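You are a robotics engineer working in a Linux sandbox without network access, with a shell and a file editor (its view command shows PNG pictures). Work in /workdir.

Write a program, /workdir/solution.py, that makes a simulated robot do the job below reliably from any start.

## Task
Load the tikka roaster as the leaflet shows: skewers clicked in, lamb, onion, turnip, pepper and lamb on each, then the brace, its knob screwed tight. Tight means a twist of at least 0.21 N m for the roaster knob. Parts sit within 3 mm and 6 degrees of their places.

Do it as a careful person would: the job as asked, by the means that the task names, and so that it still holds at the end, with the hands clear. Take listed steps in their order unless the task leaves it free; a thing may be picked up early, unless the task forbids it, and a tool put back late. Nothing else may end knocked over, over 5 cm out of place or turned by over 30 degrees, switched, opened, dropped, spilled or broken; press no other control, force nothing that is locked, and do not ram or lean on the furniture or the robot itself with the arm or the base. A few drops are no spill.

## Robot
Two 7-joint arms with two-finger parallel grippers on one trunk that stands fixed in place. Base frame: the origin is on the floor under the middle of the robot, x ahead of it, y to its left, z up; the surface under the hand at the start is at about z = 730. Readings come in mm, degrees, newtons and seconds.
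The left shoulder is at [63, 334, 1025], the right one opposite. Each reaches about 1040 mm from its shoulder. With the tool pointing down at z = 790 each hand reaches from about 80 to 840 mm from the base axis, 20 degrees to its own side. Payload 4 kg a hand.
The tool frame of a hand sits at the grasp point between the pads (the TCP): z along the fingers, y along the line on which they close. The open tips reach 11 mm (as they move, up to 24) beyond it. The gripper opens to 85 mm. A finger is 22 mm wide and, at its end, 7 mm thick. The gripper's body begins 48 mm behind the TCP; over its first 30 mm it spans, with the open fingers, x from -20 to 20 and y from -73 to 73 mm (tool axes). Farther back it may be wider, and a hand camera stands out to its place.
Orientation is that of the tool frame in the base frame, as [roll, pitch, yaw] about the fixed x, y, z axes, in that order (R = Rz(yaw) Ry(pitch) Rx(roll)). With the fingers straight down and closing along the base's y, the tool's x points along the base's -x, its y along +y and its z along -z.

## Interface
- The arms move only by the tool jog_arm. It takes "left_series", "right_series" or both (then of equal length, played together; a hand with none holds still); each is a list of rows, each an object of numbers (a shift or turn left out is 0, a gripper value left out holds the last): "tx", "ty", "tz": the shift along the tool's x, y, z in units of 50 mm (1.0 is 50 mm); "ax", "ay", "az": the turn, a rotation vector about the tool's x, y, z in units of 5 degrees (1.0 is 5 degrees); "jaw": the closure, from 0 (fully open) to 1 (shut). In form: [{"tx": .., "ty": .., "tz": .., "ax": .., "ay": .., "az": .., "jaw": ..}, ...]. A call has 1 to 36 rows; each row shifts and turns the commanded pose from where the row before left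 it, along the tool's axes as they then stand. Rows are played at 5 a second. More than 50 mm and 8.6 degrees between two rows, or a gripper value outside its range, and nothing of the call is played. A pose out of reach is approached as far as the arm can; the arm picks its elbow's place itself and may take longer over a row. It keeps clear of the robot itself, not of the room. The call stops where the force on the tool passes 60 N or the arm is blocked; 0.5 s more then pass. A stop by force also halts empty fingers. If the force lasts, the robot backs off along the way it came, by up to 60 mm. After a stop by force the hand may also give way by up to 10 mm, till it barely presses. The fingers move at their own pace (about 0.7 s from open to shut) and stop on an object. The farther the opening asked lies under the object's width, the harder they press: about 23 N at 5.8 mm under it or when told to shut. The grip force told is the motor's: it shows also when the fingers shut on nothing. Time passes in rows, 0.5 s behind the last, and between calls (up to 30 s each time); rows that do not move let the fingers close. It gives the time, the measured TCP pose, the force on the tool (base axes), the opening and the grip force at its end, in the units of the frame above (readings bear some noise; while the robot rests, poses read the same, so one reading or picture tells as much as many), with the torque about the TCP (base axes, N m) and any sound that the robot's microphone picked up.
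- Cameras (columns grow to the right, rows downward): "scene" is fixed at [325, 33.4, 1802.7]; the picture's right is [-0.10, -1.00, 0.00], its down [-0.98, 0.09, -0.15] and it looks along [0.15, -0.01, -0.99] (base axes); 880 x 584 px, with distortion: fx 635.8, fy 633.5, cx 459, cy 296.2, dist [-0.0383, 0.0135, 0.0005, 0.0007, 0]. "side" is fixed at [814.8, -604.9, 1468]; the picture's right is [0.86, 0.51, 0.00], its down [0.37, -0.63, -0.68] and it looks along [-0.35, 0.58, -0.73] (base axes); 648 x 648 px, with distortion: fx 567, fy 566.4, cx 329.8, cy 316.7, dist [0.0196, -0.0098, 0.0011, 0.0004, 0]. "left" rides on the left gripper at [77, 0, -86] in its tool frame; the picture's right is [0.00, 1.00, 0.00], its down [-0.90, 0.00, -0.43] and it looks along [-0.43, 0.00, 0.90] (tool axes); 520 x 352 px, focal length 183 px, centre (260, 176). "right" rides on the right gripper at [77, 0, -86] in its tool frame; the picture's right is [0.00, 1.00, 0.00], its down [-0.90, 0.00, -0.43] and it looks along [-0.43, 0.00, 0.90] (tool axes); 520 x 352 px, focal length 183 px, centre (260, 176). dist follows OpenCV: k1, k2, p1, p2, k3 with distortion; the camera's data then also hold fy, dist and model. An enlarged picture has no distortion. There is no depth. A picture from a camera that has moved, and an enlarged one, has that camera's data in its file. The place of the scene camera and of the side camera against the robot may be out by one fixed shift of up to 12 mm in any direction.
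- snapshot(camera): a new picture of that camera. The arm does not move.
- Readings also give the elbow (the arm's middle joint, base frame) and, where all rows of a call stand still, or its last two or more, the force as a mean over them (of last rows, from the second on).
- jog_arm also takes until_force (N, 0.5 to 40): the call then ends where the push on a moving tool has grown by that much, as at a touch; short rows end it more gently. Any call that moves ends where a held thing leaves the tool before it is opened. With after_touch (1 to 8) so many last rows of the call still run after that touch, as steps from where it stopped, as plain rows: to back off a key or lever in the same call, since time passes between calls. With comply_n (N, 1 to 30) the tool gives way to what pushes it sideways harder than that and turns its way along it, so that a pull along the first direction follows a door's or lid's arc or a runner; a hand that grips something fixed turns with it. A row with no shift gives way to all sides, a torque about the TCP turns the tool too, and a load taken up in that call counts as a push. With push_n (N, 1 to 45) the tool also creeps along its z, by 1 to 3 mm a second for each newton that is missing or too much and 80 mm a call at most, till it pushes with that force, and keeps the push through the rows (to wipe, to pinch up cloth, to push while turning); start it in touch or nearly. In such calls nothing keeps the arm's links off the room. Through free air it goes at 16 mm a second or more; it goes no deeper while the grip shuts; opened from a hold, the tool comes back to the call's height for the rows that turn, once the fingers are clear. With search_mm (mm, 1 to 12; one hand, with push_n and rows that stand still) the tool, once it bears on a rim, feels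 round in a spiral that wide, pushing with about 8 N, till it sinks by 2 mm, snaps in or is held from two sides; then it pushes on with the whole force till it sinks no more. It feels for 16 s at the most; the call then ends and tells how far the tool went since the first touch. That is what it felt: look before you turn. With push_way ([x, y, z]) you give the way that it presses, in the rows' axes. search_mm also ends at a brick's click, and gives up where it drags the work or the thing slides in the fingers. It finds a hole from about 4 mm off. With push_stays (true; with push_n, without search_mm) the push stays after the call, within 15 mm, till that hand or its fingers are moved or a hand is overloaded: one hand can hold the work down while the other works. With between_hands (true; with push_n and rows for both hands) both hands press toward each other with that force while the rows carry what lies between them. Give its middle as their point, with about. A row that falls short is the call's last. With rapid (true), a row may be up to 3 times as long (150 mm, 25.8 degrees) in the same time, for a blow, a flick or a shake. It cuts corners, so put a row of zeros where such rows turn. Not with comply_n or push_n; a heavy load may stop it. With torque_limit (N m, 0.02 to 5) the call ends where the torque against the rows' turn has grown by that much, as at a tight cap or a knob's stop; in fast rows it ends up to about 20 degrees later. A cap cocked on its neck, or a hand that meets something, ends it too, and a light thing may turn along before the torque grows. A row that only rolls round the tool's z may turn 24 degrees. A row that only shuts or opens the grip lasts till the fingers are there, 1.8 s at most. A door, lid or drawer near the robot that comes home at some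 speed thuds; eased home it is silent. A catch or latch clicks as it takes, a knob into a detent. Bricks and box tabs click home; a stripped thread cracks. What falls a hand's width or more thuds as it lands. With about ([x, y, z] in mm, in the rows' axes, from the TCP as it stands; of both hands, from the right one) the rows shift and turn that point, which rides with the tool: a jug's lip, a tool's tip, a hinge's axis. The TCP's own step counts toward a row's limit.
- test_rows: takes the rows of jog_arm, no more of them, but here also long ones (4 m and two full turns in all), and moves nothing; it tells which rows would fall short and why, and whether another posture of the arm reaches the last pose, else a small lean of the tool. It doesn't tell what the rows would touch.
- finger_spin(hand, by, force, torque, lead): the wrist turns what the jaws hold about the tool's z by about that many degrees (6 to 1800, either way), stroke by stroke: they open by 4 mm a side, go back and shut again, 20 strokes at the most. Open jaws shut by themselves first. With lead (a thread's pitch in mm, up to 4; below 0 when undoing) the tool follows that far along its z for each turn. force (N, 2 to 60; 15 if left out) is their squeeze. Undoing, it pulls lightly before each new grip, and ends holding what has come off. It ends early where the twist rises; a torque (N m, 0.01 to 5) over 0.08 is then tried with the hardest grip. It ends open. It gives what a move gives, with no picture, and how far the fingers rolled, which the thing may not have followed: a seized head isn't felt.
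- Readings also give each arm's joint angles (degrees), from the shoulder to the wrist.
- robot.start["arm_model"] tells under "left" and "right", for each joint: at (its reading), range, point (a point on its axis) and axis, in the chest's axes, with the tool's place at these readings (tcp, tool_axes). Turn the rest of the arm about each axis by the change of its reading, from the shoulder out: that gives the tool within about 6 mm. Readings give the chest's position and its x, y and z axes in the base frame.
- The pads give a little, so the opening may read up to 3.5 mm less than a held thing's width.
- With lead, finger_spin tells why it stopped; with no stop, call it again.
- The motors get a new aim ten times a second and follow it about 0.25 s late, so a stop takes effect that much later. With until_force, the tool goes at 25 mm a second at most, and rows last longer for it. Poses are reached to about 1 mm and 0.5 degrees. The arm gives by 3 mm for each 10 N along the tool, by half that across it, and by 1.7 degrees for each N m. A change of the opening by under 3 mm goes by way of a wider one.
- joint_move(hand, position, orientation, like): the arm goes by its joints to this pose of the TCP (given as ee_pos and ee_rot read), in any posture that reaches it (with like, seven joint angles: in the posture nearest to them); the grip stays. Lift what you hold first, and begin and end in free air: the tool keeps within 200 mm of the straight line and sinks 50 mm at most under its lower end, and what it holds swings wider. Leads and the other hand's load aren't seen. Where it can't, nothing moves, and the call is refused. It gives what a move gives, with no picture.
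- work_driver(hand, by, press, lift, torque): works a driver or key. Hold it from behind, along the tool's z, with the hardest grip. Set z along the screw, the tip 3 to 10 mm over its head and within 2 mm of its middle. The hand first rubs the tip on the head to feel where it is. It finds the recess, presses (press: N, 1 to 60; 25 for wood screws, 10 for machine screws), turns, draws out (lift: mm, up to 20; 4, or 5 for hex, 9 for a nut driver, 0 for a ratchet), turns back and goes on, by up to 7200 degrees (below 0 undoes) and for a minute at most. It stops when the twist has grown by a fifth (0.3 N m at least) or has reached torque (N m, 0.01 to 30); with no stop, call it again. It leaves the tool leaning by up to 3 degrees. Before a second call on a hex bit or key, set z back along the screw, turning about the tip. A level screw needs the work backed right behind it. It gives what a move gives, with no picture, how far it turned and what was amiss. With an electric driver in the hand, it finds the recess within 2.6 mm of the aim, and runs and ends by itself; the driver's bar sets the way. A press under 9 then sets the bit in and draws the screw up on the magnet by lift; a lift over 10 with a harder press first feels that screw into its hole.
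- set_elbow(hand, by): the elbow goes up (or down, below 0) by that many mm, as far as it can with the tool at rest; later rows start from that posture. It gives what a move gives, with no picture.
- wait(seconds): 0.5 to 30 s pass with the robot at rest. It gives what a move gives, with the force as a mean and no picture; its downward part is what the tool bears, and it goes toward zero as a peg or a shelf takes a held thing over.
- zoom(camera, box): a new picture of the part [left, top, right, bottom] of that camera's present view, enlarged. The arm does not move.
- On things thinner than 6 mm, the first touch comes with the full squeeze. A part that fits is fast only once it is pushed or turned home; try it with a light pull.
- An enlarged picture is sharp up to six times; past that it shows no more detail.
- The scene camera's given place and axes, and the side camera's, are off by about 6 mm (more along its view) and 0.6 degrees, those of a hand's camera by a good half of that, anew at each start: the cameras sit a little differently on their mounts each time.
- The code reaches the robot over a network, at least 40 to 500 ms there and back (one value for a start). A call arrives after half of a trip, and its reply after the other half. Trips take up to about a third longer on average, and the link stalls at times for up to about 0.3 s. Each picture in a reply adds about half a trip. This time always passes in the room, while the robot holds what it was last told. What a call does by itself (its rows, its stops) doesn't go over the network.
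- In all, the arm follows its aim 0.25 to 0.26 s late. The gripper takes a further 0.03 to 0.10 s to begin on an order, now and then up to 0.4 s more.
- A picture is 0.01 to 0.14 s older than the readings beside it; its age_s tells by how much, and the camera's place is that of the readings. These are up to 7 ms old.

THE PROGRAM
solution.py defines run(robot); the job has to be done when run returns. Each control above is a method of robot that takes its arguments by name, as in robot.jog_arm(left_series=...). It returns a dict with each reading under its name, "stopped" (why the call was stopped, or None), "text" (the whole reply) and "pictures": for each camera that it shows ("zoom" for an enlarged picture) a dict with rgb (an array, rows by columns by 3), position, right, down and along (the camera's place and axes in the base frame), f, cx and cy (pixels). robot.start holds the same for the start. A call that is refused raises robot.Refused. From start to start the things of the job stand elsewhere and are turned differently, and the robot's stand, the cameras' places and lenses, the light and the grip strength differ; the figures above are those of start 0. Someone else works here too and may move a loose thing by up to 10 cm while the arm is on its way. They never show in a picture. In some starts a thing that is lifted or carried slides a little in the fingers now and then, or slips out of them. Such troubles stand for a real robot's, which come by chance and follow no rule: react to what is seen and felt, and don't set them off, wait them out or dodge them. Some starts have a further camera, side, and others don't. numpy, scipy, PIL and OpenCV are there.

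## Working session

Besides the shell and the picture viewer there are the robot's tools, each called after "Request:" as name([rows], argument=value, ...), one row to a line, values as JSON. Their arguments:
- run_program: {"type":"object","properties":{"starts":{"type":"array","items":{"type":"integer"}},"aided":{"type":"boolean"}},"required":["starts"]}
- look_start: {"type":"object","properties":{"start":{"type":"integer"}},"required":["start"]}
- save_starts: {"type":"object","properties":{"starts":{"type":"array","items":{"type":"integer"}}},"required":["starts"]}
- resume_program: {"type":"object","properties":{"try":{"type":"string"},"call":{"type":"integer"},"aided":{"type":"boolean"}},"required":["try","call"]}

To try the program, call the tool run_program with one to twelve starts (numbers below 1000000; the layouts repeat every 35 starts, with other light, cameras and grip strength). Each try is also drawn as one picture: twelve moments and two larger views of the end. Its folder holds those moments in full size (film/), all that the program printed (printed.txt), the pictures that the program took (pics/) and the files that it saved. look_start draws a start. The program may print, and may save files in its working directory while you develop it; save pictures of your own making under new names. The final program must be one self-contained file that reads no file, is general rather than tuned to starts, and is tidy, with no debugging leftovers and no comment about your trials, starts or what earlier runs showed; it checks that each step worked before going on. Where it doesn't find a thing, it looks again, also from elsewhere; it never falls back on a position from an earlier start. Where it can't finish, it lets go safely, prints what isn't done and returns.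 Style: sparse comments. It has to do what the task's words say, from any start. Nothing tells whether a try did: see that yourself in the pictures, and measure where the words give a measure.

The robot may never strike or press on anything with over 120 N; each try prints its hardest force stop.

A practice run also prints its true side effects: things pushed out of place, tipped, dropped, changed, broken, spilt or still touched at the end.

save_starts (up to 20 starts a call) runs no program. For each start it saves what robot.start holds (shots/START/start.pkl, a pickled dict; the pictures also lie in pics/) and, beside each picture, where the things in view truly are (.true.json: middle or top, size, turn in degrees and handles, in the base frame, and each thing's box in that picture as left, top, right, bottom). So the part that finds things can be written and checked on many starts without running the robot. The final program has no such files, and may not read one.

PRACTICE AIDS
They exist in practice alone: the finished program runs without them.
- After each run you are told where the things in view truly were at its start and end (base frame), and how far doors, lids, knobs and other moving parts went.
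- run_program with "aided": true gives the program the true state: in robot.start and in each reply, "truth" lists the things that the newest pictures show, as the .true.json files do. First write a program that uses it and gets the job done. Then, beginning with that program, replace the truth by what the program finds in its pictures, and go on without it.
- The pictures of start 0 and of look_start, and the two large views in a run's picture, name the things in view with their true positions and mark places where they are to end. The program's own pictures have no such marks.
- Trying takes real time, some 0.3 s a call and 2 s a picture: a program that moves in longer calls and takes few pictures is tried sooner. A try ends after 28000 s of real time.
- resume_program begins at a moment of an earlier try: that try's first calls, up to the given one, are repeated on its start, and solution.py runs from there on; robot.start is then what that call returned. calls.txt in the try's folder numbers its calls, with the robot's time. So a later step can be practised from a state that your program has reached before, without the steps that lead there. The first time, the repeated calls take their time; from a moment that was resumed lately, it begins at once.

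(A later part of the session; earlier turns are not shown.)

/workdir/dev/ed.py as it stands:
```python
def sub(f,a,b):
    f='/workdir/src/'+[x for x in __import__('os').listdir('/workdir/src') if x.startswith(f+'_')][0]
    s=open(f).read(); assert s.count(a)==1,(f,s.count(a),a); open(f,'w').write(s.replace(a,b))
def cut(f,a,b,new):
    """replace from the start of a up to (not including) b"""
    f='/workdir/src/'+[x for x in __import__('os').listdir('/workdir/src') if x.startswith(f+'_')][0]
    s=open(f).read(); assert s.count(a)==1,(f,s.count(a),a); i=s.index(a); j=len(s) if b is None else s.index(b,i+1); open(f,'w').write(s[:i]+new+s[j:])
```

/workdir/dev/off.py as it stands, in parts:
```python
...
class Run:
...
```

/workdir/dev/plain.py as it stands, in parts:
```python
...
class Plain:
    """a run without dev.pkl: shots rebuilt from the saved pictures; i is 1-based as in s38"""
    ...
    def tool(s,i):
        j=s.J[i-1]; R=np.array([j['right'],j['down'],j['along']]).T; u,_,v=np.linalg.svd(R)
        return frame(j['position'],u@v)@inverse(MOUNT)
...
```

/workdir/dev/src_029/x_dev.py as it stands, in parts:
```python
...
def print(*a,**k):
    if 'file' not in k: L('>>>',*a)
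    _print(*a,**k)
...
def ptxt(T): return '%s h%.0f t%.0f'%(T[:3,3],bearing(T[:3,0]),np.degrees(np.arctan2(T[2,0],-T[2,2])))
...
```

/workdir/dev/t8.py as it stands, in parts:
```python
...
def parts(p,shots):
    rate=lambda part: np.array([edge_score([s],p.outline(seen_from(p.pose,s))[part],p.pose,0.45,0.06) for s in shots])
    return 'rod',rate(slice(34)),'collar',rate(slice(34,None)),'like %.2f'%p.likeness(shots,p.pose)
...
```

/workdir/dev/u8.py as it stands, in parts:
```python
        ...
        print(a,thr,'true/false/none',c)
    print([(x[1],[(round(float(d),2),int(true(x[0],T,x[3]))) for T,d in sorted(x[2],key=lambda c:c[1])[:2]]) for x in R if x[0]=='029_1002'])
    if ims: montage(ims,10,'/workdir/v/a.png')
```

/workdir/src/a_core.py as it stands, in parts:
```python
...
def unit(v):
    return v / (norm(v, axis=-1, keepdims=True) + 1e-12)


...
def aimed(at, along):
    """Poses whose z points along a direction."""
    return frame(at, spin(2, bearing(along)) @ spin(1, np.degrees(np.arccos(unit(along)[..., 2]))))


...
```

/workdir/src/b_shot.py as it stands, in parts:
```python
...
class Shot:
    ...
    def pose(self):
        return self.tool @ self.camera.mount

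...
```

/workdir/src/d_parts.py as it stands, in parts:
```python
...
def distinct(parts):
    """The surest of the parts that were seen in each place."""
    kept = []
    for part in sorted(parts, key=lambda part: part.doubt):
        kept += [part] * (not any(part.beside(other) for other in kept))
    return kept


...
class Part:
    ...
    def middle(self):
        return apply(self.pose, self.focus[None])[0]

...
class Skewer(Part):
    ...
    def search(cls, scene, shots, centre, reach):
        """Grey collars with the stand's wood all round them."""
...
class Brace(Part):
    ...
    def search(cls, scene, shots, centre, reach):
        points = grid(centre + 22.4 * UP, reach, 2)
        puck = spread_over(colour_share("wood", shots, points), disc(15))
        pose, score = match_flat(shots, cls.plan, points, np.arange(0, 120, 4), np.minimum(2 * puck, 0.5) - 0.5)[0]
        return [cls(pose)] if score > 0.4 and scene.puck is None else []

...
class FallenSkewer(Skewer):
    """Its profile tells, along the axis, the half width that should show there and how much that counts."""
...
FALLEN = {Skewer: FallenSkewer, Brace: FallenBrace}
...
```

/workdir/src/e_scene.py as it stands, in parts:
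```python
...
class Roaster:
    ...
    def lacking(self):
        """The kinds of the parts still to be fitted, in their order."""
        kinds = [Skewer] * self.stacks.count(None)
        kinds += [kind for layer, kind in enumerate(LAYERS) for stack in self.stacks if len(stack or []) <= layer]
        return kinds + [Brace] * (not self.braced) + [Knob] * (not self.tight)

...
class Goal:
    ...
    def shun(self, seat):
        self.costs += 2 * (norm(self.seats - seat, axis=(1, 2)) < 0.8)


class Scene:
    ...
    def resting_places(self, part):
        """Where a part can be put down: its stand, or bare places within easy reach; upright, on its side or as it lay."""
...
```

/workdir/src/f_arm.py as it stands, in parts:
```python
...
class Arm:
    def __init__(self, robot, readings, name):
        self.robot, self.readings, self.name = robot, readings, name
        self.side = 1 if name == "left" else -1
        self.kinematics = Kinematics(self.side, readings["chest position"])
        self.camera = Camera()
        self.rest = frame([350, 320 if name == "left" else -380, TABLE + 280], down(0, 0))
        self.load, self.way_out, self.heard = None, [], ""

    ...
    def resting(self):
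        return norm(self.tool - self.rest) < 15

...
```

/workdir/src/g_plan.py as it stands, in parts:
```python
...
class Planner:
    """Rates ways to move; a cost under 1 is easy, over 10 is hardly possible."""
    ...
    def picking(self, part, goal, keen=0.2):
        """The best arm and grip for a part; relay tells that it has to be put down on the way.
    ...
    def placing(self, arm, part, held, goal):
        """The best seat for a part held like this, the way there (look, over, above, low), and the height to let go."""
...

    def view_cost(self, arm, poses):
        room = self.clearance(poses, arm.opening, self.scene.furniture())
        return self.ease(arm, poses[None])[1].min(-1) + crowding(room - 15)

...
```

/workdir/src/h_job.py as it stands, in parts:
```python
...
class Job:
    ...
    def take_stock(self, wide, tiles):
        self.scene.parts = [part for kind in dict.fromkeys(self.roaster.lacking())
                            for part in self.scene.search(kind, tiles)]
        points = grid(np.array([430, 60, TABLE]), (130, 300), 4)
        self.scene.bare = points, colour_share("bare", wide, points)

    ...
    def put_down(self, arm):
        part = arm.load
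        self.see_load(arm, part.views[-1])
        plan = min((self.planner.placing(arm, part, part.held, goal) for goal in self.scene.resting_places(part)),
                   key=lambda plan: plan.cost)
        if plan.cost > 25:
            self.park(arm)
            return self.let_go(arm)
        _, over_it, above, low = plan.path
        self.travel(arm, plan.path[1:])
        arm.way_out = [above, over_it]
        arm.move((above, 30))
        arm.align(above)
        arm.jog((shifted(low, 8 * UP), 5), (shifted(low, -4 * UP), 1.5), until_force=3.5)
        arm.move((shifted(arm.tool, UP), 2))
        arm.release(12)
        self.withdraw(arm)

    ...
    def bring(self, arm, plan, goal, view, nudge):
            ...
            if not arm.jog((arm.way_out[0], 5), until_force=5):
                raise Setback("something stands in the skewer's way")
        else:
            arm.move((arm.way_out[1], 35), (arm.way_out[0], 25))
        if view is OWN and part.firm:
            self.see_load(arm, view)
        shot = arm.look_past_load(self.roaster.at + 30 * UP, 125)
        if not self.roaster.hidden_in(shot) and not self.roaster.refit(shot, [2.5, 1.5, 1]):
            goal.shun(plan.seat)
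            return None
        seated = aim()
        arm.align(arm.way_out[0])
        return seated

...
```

```bash
cd /workdir/dev; python - <<'EOF'
from ed import *
sub('g','''    def view_cost(self, arm, poses):''','''    def resting(self, arm, part):
        """The best way to put a load down; a place counts by how well the part can be taken from it again."""
        goals, in_hand, tried = self.scene.resting_places(part), part.pose, []
        for _ in range(8):
            plan, goal = min(((self.placing(arm, part, part.held, goal), goal) for goal in goals),
                             key=lambda pair: pair[0].cost)
            goal.shun(plan.seat, 1)
            part.pose = goal.base.pose @ plan.seat
            onward = self.picking(part, self.scene.roaster.goal(part), 0).cost if part.origin is None else 0
            tried.append((plan.cost + min(onward, 12), plan))
            if onward < 5:
                break
        part.pose = in_hand
        return min(tried, key=lambda pair: pair[0])[1]

    def view_cost(self, arm, poses):''')
sub('g','goal.shun(plan.seat, 1)','goal.shun(plan.seat)')
sub('h','''        plan = min((self.planner.placing(arm, part, part.held, goal) for goal in self.scene.resting_places(part)),
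                   key=lambda plan: plan.cost)
''','''        plan = self.planner.resting(arm, part)
''')
sub('h','''        self.scene.parts = [part for kind in dict.fromkeys(self.roaster.lacking())
                            for part in self.scene.search(kind, tiles)]
''','''        """Lists the parts afresh; only fallen ones, which are hard to make out from afar, are kept in mind."""
        known = self.scene.parts
        self.scene.parts = [part for kind in dict.fromkeys(self.roaster.lacking()) for part in distinct(
            self.scene.search(kind, tiles) + [part for part in known if type(part) is FALLEN.get(kind)])]
''')
EOF
cat > u13.py <<'EOF'
from plain import *
r=Plain('029_1002'); sc=r.scene; sc.roaster.stacks=[None,[],[]]
rd=Run('030_1002').CALLS; readings={'chest position':[0,0,1024.7]}
for c in rd[:30]: readings.update(c[4])
arms=[Arm(None,readings,n) for n in ('right','left')]; P=Planner(sc,arms)
class J: scene=sc; roaster=sc.roaster
Job.take_stock(J,r.wide,r.tiles); sc.parts=[p for p in sc.parts if not isinstance(p,Skewer)]
def rep(p,plan): return 'cost %.1f %s %s relay %s'%(plan.cost,plan.arm.name[0],ptxt(plan.path[2]),plan.relay) if plan.cost<1e9 else 'none'
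for at,h in (((464,-236,749),(-.81,.58,-.12)),((385,150,740),(-1,0,-.07)),((400,0,740),(-1,-.3,-.07)),((500,330,749),(-.7,-.7,-.07)),((420,380,740),(-1,0,-.07))):
    p=FallenSkewer(aimed(np.array(at,float),unit(np.array(h)))); sc.parts.append(p)
    plan=P.picking(p,sc.roaster.goal(p)); print(at,h,rep(p,plan))
    if plan.cost<20:
        arm=plan.arm; p.held=p.gripped=plan.held; p.lay=p.pose[:3,:3]; p.handle=plan.handle; p.pose=plan.path[0]@p.held; arm.load=p
        old=min((P.placing(arm,p,p.held,g) for g in sc.resting_places(p)),key=lambda x:x.cost)
        t=time.time(); new=P.resting(arm,p); t=time.time()-t; arm.load=None
        for name,x in (('old',old),('new',new)):
            p.pose=x.path[3]@p.held; print('   ',name,'%.1f'%x.cost,p.middle.round(),p.pose[:3,2],'->',rep(p,P.picking(p,sc.roaster.goal(p))),'%.0fs'%t)
    sc.parts.remove(p)
EOF
export OMP_NUM_THREADS=1 OPENBLAS_NUM_THREADS=1; python u13.py
```

```text
(464, -236, 749) (-0.81, 0.58, -0.12) cost 6.5 l [ 433. -214.  757.] h-36 t37 relay False
    old 114.1 [432.  16. 800.] [-0.  0.  1.] -> cost 1.6 l [433.  20. 797.] h-110 t30 relay False 12s
    new 114.1 [432.  16. 800.] [-0.  0.  1.] -> cost 1.6 l [433.  20. 797.] h-110 t30 relay False 12s
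(385, 150, 740) (-1, 0, -0.07) cost 9.5 l [354. 150. 756.] h-180 t-4 relay True
    old 5.4 [340. 188. 738.] [ 0.96 -0.26 -0.07] -> cost 6.8 l [344. 187. 757.] h-15 t-39 relay False 29s
    new 5.4 [340. 188. 738.] [ 1.   -0.   -0.07] -> cost 6.8 l [344. 188. 757.] h-0 t-39 relay False 29s
(400, 0, 740) (-1, -0.3, -0.07) cost 10.6 l [308. -28. 756.] h-163 t-4 relay True
    old 5.2 [340. 188. 738.] [ 0.88 -0.47 -0.07] -> cost 7.0 l [330. 193. 757.] h-28 t-39 relay False 30s
    new 5.2 [340. 188. 738.] [ 0.88 -0.47 -0.07] -> cost 7.0 l [330. 193. 757.] h-28 t-39 relay False 30s
(500, 330, 749) (-0.7, -0.7, -0.07) cost 4.1 l [462. 292. 757.] h-135 t-39 relay False
    old 5.0 [340. 188. 739.] [ 0.96  0.26 -0.07] -> cost 6.7 l [344. 189. 757.] h15 t-39 relay False 26s
    new 5.0 [340. 188. 739.] [ 0.96  0.26 -0.07] -> cost 6.7 l [344. 189. 757.] h15 t-39 relay False 26s
(420, 380, 740) (-1, 0, -0.07) cost 9.3 l [389. 380. 756.] h-180 t-4 relay True
    old 5.4 [340. 188. 738.] [ 0.96 -0.26 -0.07] -> cost 6.8 l [344. 187. 757.] h-15 t-39 relay False 28s
    new 5.4 [340. 188. 738.] [ 1.   -0.   -0.07] -> cost 6.8 l [344. 188. 757.] h-0 t-39 relay False 28s
```

```bash
cd /workdir/dev; cat > t6.py <<'EOF'
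from plain import *
r=Plain('029_1002'); sc=r.scene
f=[j['f'] for j in r.J]; n=len(f)
s=''
i=305
while i<=n:
    if [x<190 for x in f[i-1:i+11]]==[True,False,False]*4: s+=' | S%d |'%i; i+=12
    else:
        s+=' %d:%d %s;'%(i,f[i-1],ptxt(r.tool(i)).replace('.','')); i+=1
print(s[-3800:])
EOF
python t6.py
```

```text
 305:280 [505 -94 979] h146 t-34; 306:183 [ 436 -212  978] h146 t-34; 307:291 [ 436 -211  978] h146 t-34; 308:222 [ 435 -215  806] h144 t-31; 309:192 [ 433 -215  976] h144 t-31; 310:290 [ 613  -89 1069] h90 t-45; | S311 | 323:496 [380  64 980] h170 t-2; 324:183 [344 -67 980] h169 t-3; 325:547 [344 -66 980] h169 t-3; 326:313 [325 -60 802] h170 t2; 327:231 [329 -63 982] h170 t2; 328:285 [ 246 -262 1069] h-60 t-45; | S329 | | S341 | 353:301 [520   3 965] h-21 t5; 354:347 [412  86 965] h24 t35; 355:327 [493  46 965] h24 t22; 356:300 [479  71 965] h84 t5; | S357 | 369:511 [347  53 979] h-175 t-4; 370:183 [346 190 981] h-175 t-4; 371:537 [346 190 980] h-175 t-4; 372:286 [361 193 803] h-175 t-4; 373:215 [361 194 984] h-175 t-4; 374:285 [ 294  -24 1065] h-45 t-45; | S375 | | S387 | 399:299 [520   3 965] h-21 t5; 400:348 [413  87 965] h24 t35; 401:328 [493  46 965] h24 t22; 402:301 [478  70 964] h84 t5; | S403 | | S415 | 427:481 [ 536 -131  982] h-87 t52; 428:183 [ 672 -132  983] h-88 t53; 429:515 [ 672 -132  983] h-88 t53; | S430 | 442:300 [ 596 -204  965] h-44 t5; 443:381 [477 -86 965] h1 t45; 444:327 [ 587 -154  965] h1 t22; 445:301 [ 584 -126  965] h61 t5; | S446 | 458:470 [363  48 984] h171 t-3; 459:183 [363 186 983] h170 t-3; 460:532 [363 185 983] h170 t-3; 461:288 [369 186 803] h171 t-2; 462:227 [369 188 984] h170 t-2; 463:282 [ 316  -27 1065] h-45 t-45; | S464 | | S476 | 488:473 [382  56 983] h-174 t-5; 489:183 [347 188 983] h-174 t-5; 490:541 [347 188 983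] h-174 t-5; 491:286 [368 193 803] h-174 t-3; 492:222 [369 195 982] h-173 t-3; 493:285 [ 316  -23 1066] h-45 t-45; | S494 | 506:250 [ 385 -409  977] h-87 t-36; 507:183 [ 522 -409  976] h-87 t-37; 508:289 [ 522 -409  977] h-87 t-37; 509:308 [ 529 -456  804] h-79 t-3; 510:299 [ 449 -243  964] h-43 t5; 511:346 [403 -90 965] h-13 t35; 512:327 [ 443 -171  965] h-13 t22; 513:301 [ 433 -189  965] h77 t5; | S514 | 526:299 [520   3 965] h-21 t5; 527:346 [412  87 965] h24 t35; 528:328 [493  46 965] h24 t22; 529:301 [478  70 965] h84 t5; | S530 | | S542 | 554:467 [398  59 981] h-172 t-4; 555:183 [363 191 980] h-172 t-4; 556:523 [363 191 980] h-172 t-4; | S557 | | S569 | | S581 | 593:301 [520   3 965] h-21 t5; 594:347 [412  87 965] h23 t35; 595:327 [492  46 965] h24 t22; 596:301 [478  70 965] h84 t5; 597:501 [ 538 -184  976] h-0 t-2; 598:183 [538 -48 975] h-0 t-1; 599:541 [538 -48 975] h-0 t-1; 600:278 [502 -37 805] h0 t-1;
```

```bash
cd /workdir && ls && wc -l src/*.py && diff -rq src dev/src_029; cat src/g_plan.py
```

```text
__pycache__
build.sh
dev
log.txt
pics
runs
shots
solution.py
src
start0
v
   139 src/a_core.py
   326 src/b_shot.py
    88 src/c_things.py
   555 src/d_parts.py
   268 src/e_scene.py
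   167 src/f_arm.py
   253 src/g_plan.py
   526 src/h_job.py
   171 src/x_dev.py
  2493 total
Files src/b_shot.py and dev/src_029/b_shot.py differ
Files src/c_things.py and dev/src_029/c_things.py differ
Files src/d_parts.py and dev/src_029/d_parts.py differ
Files src/g_plan.py and dev/src_029/g_plan.py differ
Files src/h_job.py and dev/src_029/h_job.py differ


# Choosing grips, seats and routes

SAFE, HOVER = TABLE + 185, TABLE + 220
FAR = 25.0


def gaps(poses, boxes, obstacles):
    """The least distance, up to FAR, between boxes set at each of the poses and the balls."""
    flat = poses.reshape(-1, 4, 4).astype(np.float32)
    least = np.full(len(flat), FAR)
    low, high = boxes[:, 0].min(0) - FAR - 12, boxes[:, 1].max(0) + FAR + 12
    for first in range(0, len(flat), 200):
        some = flat[first:first + 200]
        local = (obstacles[:, :3].astype(np.float32) - some[:, None, :3, 3]) @ some[:, :3, :3]
        i, j = np.nonzero(((local > low) & (local < high)).all(-1))
        beyond = np.abs(local[i, j, None] - boxes.mean(1)) - np.ptp(boxes, axis=1) / 2
        distance = norm(np.maximum(beyond, 0), axis=-1) + np.minimum(beyond.max(-1), 0)
        np.minimum.at(least, first + i, distance.min(1) - obstacles[j, 3])
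    return least.reshape(poses.shape[:-2])


def crowding(gap):
    return (over(6, gap) / 3) ** 2 + over(FAR, gap) / 80


def extremities(opening, part=None, held=None):
    """Corners of the hand and of its load, in the tool frame."""
    hand = box_corners(hand_boxes(opening)).reshape(-1, 3)
    if part is None:
        return hand
    load = apply(held, part.hulls.reshape(-1, 3))
    return np.concatenate([np.broadcast_to(hand, load.shape[:-2] + hand.shape), load], -2)


def raised(tools, corners, way=UP, level=HOVER):
    """The tool poses, moved along a way until all corners are above a level."""
    short = level - apply(tools, corners)[..., 2].min(-1)
    return shifted(tools, (over(short, 0) / way[..., 2])[..., None] * way)


def between(a, b, count):
    """Poses from a to b, which are turned alike."""
    return a + np.linspace(0, 1, count).reshape((-1,) + (1,) * a.ndim) * (b - a)


def viewpoint(target, R, ahead, height, aside=0.0):
    """Tool poses at a height from which the camera sees a target so many degrees ahead of straight down."""
    camera = R @ MOUNT[:3, 3]
    forward = unit(np.cross(UP, R[..., 1]))
    drop = (height + camera[..., 2] - target[..., 2])[..., None]
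    eye = target + drop * (UP - np.tan(np.radians(ahead))[..., None] * forward) + aside * R[..., 1]
    return frame(eye - camera, R)


class Planner:
    """Rates ways to move; a cost under 1 is easy, over 10 is hardly possible."""

    def __init__(self, scene, arms):
        self.scene, self.arms = scene, arms

    def other(self, arm):
        return self.arms[self.arms[0] is arm]

    def other_arm_gap(self, arm, wrist, tools):
        hand = np.linspace(tools[..., :3, 3], wrist, 3)
        return norm(hand[..., None, :] - self.other(arm).stance, axis=-1).min((0, -1))

    def posture_cost(self, arm, postures):
        elbow, wrist, tools = arm.kinematics.forward(postures)
        elbow_gap = self.scene.wall_gap(elbow)
        terms = [over(140, elbow_gap) / 40 + over(100, elbow_gap) / 8, over(90, self.scene.wall_gap(wrist)) / 15,
                 over(170, elbow[..., 1] * arm.side) / 80, over(220, wrist[..., 0]) / 50,
                 over(225, self.other_arm_gap(arm, wrist, tools)) / 12, postures[..., 5] < 0]
        return arm.kinematics.strain(postures) + sum(term ** 2 for term in terms)

    def ease(self, arm, path):
        """Postures at the first of a path's poses (its first axis), and their costs along all of it."""
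        postures = arm.kinematics.postures(path)
        cost = self.posture_cost(arm, postures).max(0) + (over(np.ptp(postures, axis=0).max(-1), 70) / 30) ** 2
        return postures[0], cost + np.abs(postures[0] - arm.joints).max(-1) / 400

    def clearance(self, tools, opening, obstacles):
        boxes = hand_boxes(opening)
        corners = apply(tools, box_corners(boxes).reshape(-1, 3))
        flat = np.minimum(self.scene.wall_gap(corners).min(-1) + 2, corners[..., 80:, 2].min(-1) - BOARD)
        return np.minimum(gaps(tools, boxes, obstacles), flat)

    def route_cost(self, arm, start, end):
        """The cost of going straight by the joints between postures."""
        on_way = np.linspace(*np.broadcast_arrays(start, end), 13)
        elbow, wrist, tools = arm.kinematics.forward(on_way)
        corners = apply(tools, extremities(arm.opening, arm.load, arm.load and arm.load.held))
        at = tools[..., :3, 3]
        terms = [over(SAFE, corners[..., 2].min(-1)) / 8, over(np.minimum(at[0], at[-1])[..., 2] - at[..., 2], 35) / 8,
                 over(norm(at - between(at[0], at[-1], 13), axis=-1), 130) / 30]
        for room in (self.scene.wall_gap(corners).min(-1), self.scene.wall_gap(elbow) - 80,
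                     self.scene.wall_gap(wrist) - 55, self.other_arm_gap(arm, wrist, tools) - 190, at[..., 0] - 175,
                     gaps(tools, hand_boxes(arm.opening), self.scene.furniture()[::3])):
            terms.append(over(np.minimum(np.minimum(room[0], room[-1]), FAR), room) / 6)
        return sum(term ** 2 for term in terms).max(0) + np.abs(end - start).max(-1) / 400

    def stations(self, arm):
        """Easy postures in the open to pass through, with their costs."""
        at = grid(np.array([490, 150 * arm.side, HOVER + 150]), (70, 70), 140)
        poses = frame(at[:, :, None, None], down(np.arange(0, 360, 45)[:, None], np.array([0, 25])))
        postures = arm.kinematics.postures(poses)[..., ::2, :].reshape(-1, 7)
        cost = self.posture_cost(arm, postures)
        fair = np.flatnonzero(cost <= max(2, np.percentile(cost, 3)))
        fair = fair[::len(fair) // 120 + 1]
        return postures[fair], cost[fair] + 0.3

    def route(self, arm, path, roundabout=False):
        """Postures that lead to the start of a path, by way of one or two in the open if need be."""
        ends, end_cost = self.ease(arm, path)
        fair = np.argsort(end_cost)[:5]
        ends, end_cost = ends[fair], end_cost[fair]
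        direct = end_cost + self.route_cost(arm, arm.joints, ends) + 100 * roundabout
        routes = [(direct.min(), [ends[direct.argmin()]])]
        if direct.min() > end_cost[0] + 1:
            stops, cost = self.stations(arm)
            there = cost + self.route_cost(arm, arm.joints, stops)
            onward = cost[:, None] + end_cost + self.route_cost(arm, stops[:, None], ends)
            end, onward = ends[onward.argmin(1)], onward.min(1)
            i = (there + onward - cost).argmin()
            routes.append((there[i] + onward[i] - cost[i], [stops[i], end[i]]))
            first, last = np.argsort(there)[:10], np.argsort(onward)[:10]
            total = there[first, None] + self.route_cost(arm, stops[first, None], stops[last]) + onward[last]
            i, j = np.unravel_index(total.argmin(), total.shape)
            routes.append((total[i, j], [stops[first[i]], stops[last[j]], end[last[j]]]))
        return min(routes, key=lambda route: route[0])[1]

    def grips(self, part, handle, skew, extra):
        """Ways to take a part: the opening, the paths (hover, near, grip), the part in the hand, and the costs."""
        poses = part.pose @ frame(R=part.turns)
        R = poses[:, None, :3, :3] @ skew @ down(0, np.array(list(part.tilts), float))
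        turn, tilt, floor = np.nonzero(((R[..., 2, 2] < -0.45) & (np.abs(R[..., 2, 1]) < 0.62))[..., None]
                                       & np.ones(len(part.floors), bool))
        if not len(turn):
            return
        poses, R, floors = poses[turn], R[turn, tilt], np.array(part.floors)[floor] + part.clearance
        handle = apply(poses, handle[None])[:, 0]
        across = np.clip(-12 * R[:, 2, 0], -part.off_centre, part.off_centre)
        span = part.span(frame(R=skew.T))
        obstacles, roofed = self.scene.obstacles(part), self.scene.roaster.roofs(part.at)
        for margin, cost in part.margins.items():
            opening = span + margin
            lowest = -11 * np.abs(R[:, 2, 0]) - across * R[:, 2, 0] - (opening / 2 + 6) * np.abs(R[:, 2, 1])
            depth = np.maximum(fingertip(span) + (floors - handle[:, 2] - lowest) / -R[:, 2, 2], 8)
            grip = frame(handle - across[:, None] * R[..., 0] - depth[:, None] * R[..., 2], R)
            held = inverse(grip) @ poses
            near = shifted(grip, 48 * (-R[..., 2] if roofed else unit(UP - R[:, 2, 1:2] * R[..., 1])))
            cost = cost + np.array(list(part.tilts.values()))[tilt] + extra
            cost += (over(depth, 21) / 2.5) ** 2 + (part.vagueness > 5) * over(depth, 12) / 3 + (R[:, 2, 1] / 0.35) ** 2
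            cost += crowding(self.clearance(between(near, grip, 4), opening, obstacles).min(0))
            cost += np.minimum((over(1, gaps(grip, hand_boxes(opening), part.bumps)) / 2.5) ** 2, 4)
            for missed in self.scene.missed(part):
                cost += 3 * (R[..., 1] @ missed[:3, 1]) ** 4 * np.maximum(R[..., 2] @ missed[:3, 2], 0) ** 4
            fair = np.flatnonzero(cost < 20)
            for way in (np.broadcast_to(UP, (len(fair), 3)), -R[fair, :, 2]) if len(fair) else ():
                hover = raised(near[fair], extremities(opening, part, held[fair]), way)
                rising = between(hover, near[fair], 9)
                gap = np.minimum(self.clearance(rising, opening + 10, obstacles),
                                 gaps(rising @ held[fair], part.box[None], obstacles)).min(0)
                yield opening, np.array([hover, near[fair], grip[fair]]), held[fair], cost[fair] + crowding(gap) / 2

    def options(self, part, hold, keen):
        for opening, paths, held, cost in self.grips(part, *hold):
            for arm in self.arms:
                turn = norm(paths[0, :, :3, :3] - arm.tool[:3, :3], axis=(1, 2))
                total = cost + self.ease(arm, paths)[1].min(-1) + keen * (2 if arm.resting else np.minimum(2 * turn, 1))
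                for i in np.flatnonzero(total < 25):
                    yield Plan(total[i], arm=arm, opening=opening, path=paths[:, i], held=held[i], handle=hold[0])

    def picking(self, part, goal, keen=0.2):
        """The best arm and grip for a part; relay tells that it has to be put down on the way.
        keen is what it costs to turn a hand, or to call on one that rests."""
        best, known = Plan(np.inf), {}
        for hold in part.holds:
            if best.cost < hold[2] + 1:
                continue
            for plan in sorted(self.options(part, hold, keen), key=lambda plan: plan.cost):
                if plan.cost >= best.cost:
                    break
                way = plan.arm, *plan.held[:3, 2].round(2), *plan.handle
                if way not in known:
                    known[way] = self.placing(plan.arm, part, plan.held, goal).cost
                plan.relay = known[way] > 5 or self.scene.roaster.roofs(part.at)
                plan.cost += min(known[way], 5)
                best = min(best, plan, key=lambda plan: plan.cost)
        return best

    def placing(self, arm, part, held, goal):
        """The best seat for a part held like this, the way there (look, over, above, low), and the height to let go."""
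        seated = goal.base.pose @ goal.seats @ inverse(held)
        R, span = seated[:, :3, :3], part.span(held)
        corners = extremities(span, part, held)
        tilt = np.degrees(np.arctan2(R[:, 2, 0], -R[:, 2, 2]))
        ahead = np.clip(np.clip(tilt - 12, -5, 32), tilt - 55, tilt + 10)
        look = raised(viewpoint(goal.base.at + RIM * UP, R, ahead, HOVER), corners)
        above = shifted(seated, (goal.rise + part.leeway) * UP)
        way = np.array([look, raised(above, corners, level=SAFE + 5), above, shifted(seated, goal.slack / 2 * UP)])
        cost = goal.costs + self.ease(arm, way)[1].min(-1) + (R[:, 2, 1] / 0.35) ** 2
        cost -= norm(seated[:, :2, 3] - arm.kinematics.shoulder[:2], axis=-1) / 1000 - 0.7
        fair = np.argsort(cost)[:24]
        obstacles = self.scene.obstacles(part)
        cost = cost[fair] + crowding(self.clearance(between(way[0, fair], way[1, fair], 3), span, obstacles).min(0) - 8)
        heights = np.linspace(goal.rise + 12, 0, int(goal.rise / 8) + 3)
        lowered = shifted(seated[fair, None], heights[:, None] * UP)
        gap = np.minimum.accumulate(self.clearance(lowered, span + 9, obstacles), 1)
        total = cost[:, None] + crowding(gap) + (heights / 90) ** 2 + 100 * (heights > goal.slack)
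        i, j = np.unravel_index(total.argmin(), total.shape)
        path = np.array([*way[:3, fair[i]], lowered[i, j]])
        return Plan(total[i, j], seat=goal.seats[fair[i]], height=heights[j], path=path)

    def resting(self, arm, part):
        """The best way to put a load down; a place counts by how well the part can be taken from it again."""
        goals, in_hand, tried = self.scene.resting_places(part), part.pose, []
        for _ in range(8):
            plan, goal = min(((self.placing(arm, part, part.held, goal), goal) for goal in goals),
                             key=lambda pair: pair[0].cost)
            goal.shun(plan.seat)
            part.pose = goal.base.pose @ plan.seat
            onward = self.picking(part, self.scene.roaster.goal(part), 0).cost if part.origin is None else 0
            tried.append((plan.cost + min(onward, 12), plan))
            if onward < 5:
                break
        part.pose = in_hand
        return min(tried, key=lambda pair: pair[0])[1]

    def view_cost(self, arm, poses):
        room = self.clearance(poses, arm.opening, self.scene.furniture())
        return self.ease(arm, poses[None])[1].min(-1) + crowding(room - 15)

    def best_view(self, arm, poses, cost=0.0):
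        return poses[(cost + self.view_cost(arm, poses)).argmin()]

    def watching(self, arm, holder):
        """Where a hand's camera sees the other hand's load from beside, about along the line on which it is gripped."""
        R = down(np.arange(0, 360, 15)[:, None, None], np.array([-45, -30, -15, 0, 30, 45, 60])[:, None])
        sight = R @ MOUNT[:3, :3] @ unit(np.array([[x, y, 1] for x in (-0.7, 0, 0.7) for y in (-0.4, -0.1)]))[..., None]
        poses = frame(holder.load.middle - 320 * sight[..., 0] - R @ MOUNT[:3, 3], R).reshape(-1, 4, 4)
        lowest = apply(poses, extremities(arm.opening))[..., 2].min(-1)
        cost = 3 * (1 - np.abs(sight.reshape(-1, 3) @ holder.tool[:3, 1])) + (over(SAFE + 10, lowest) / 5) ** 2
        cost += self.view_cost(arm, poses)
        return Plan(cost.min(), path=poses[cost.argmin()][None])


class Plan:
    def __init__(self, cost, **details):
        self.cost = cost
        self.__dict__.update(details)
```

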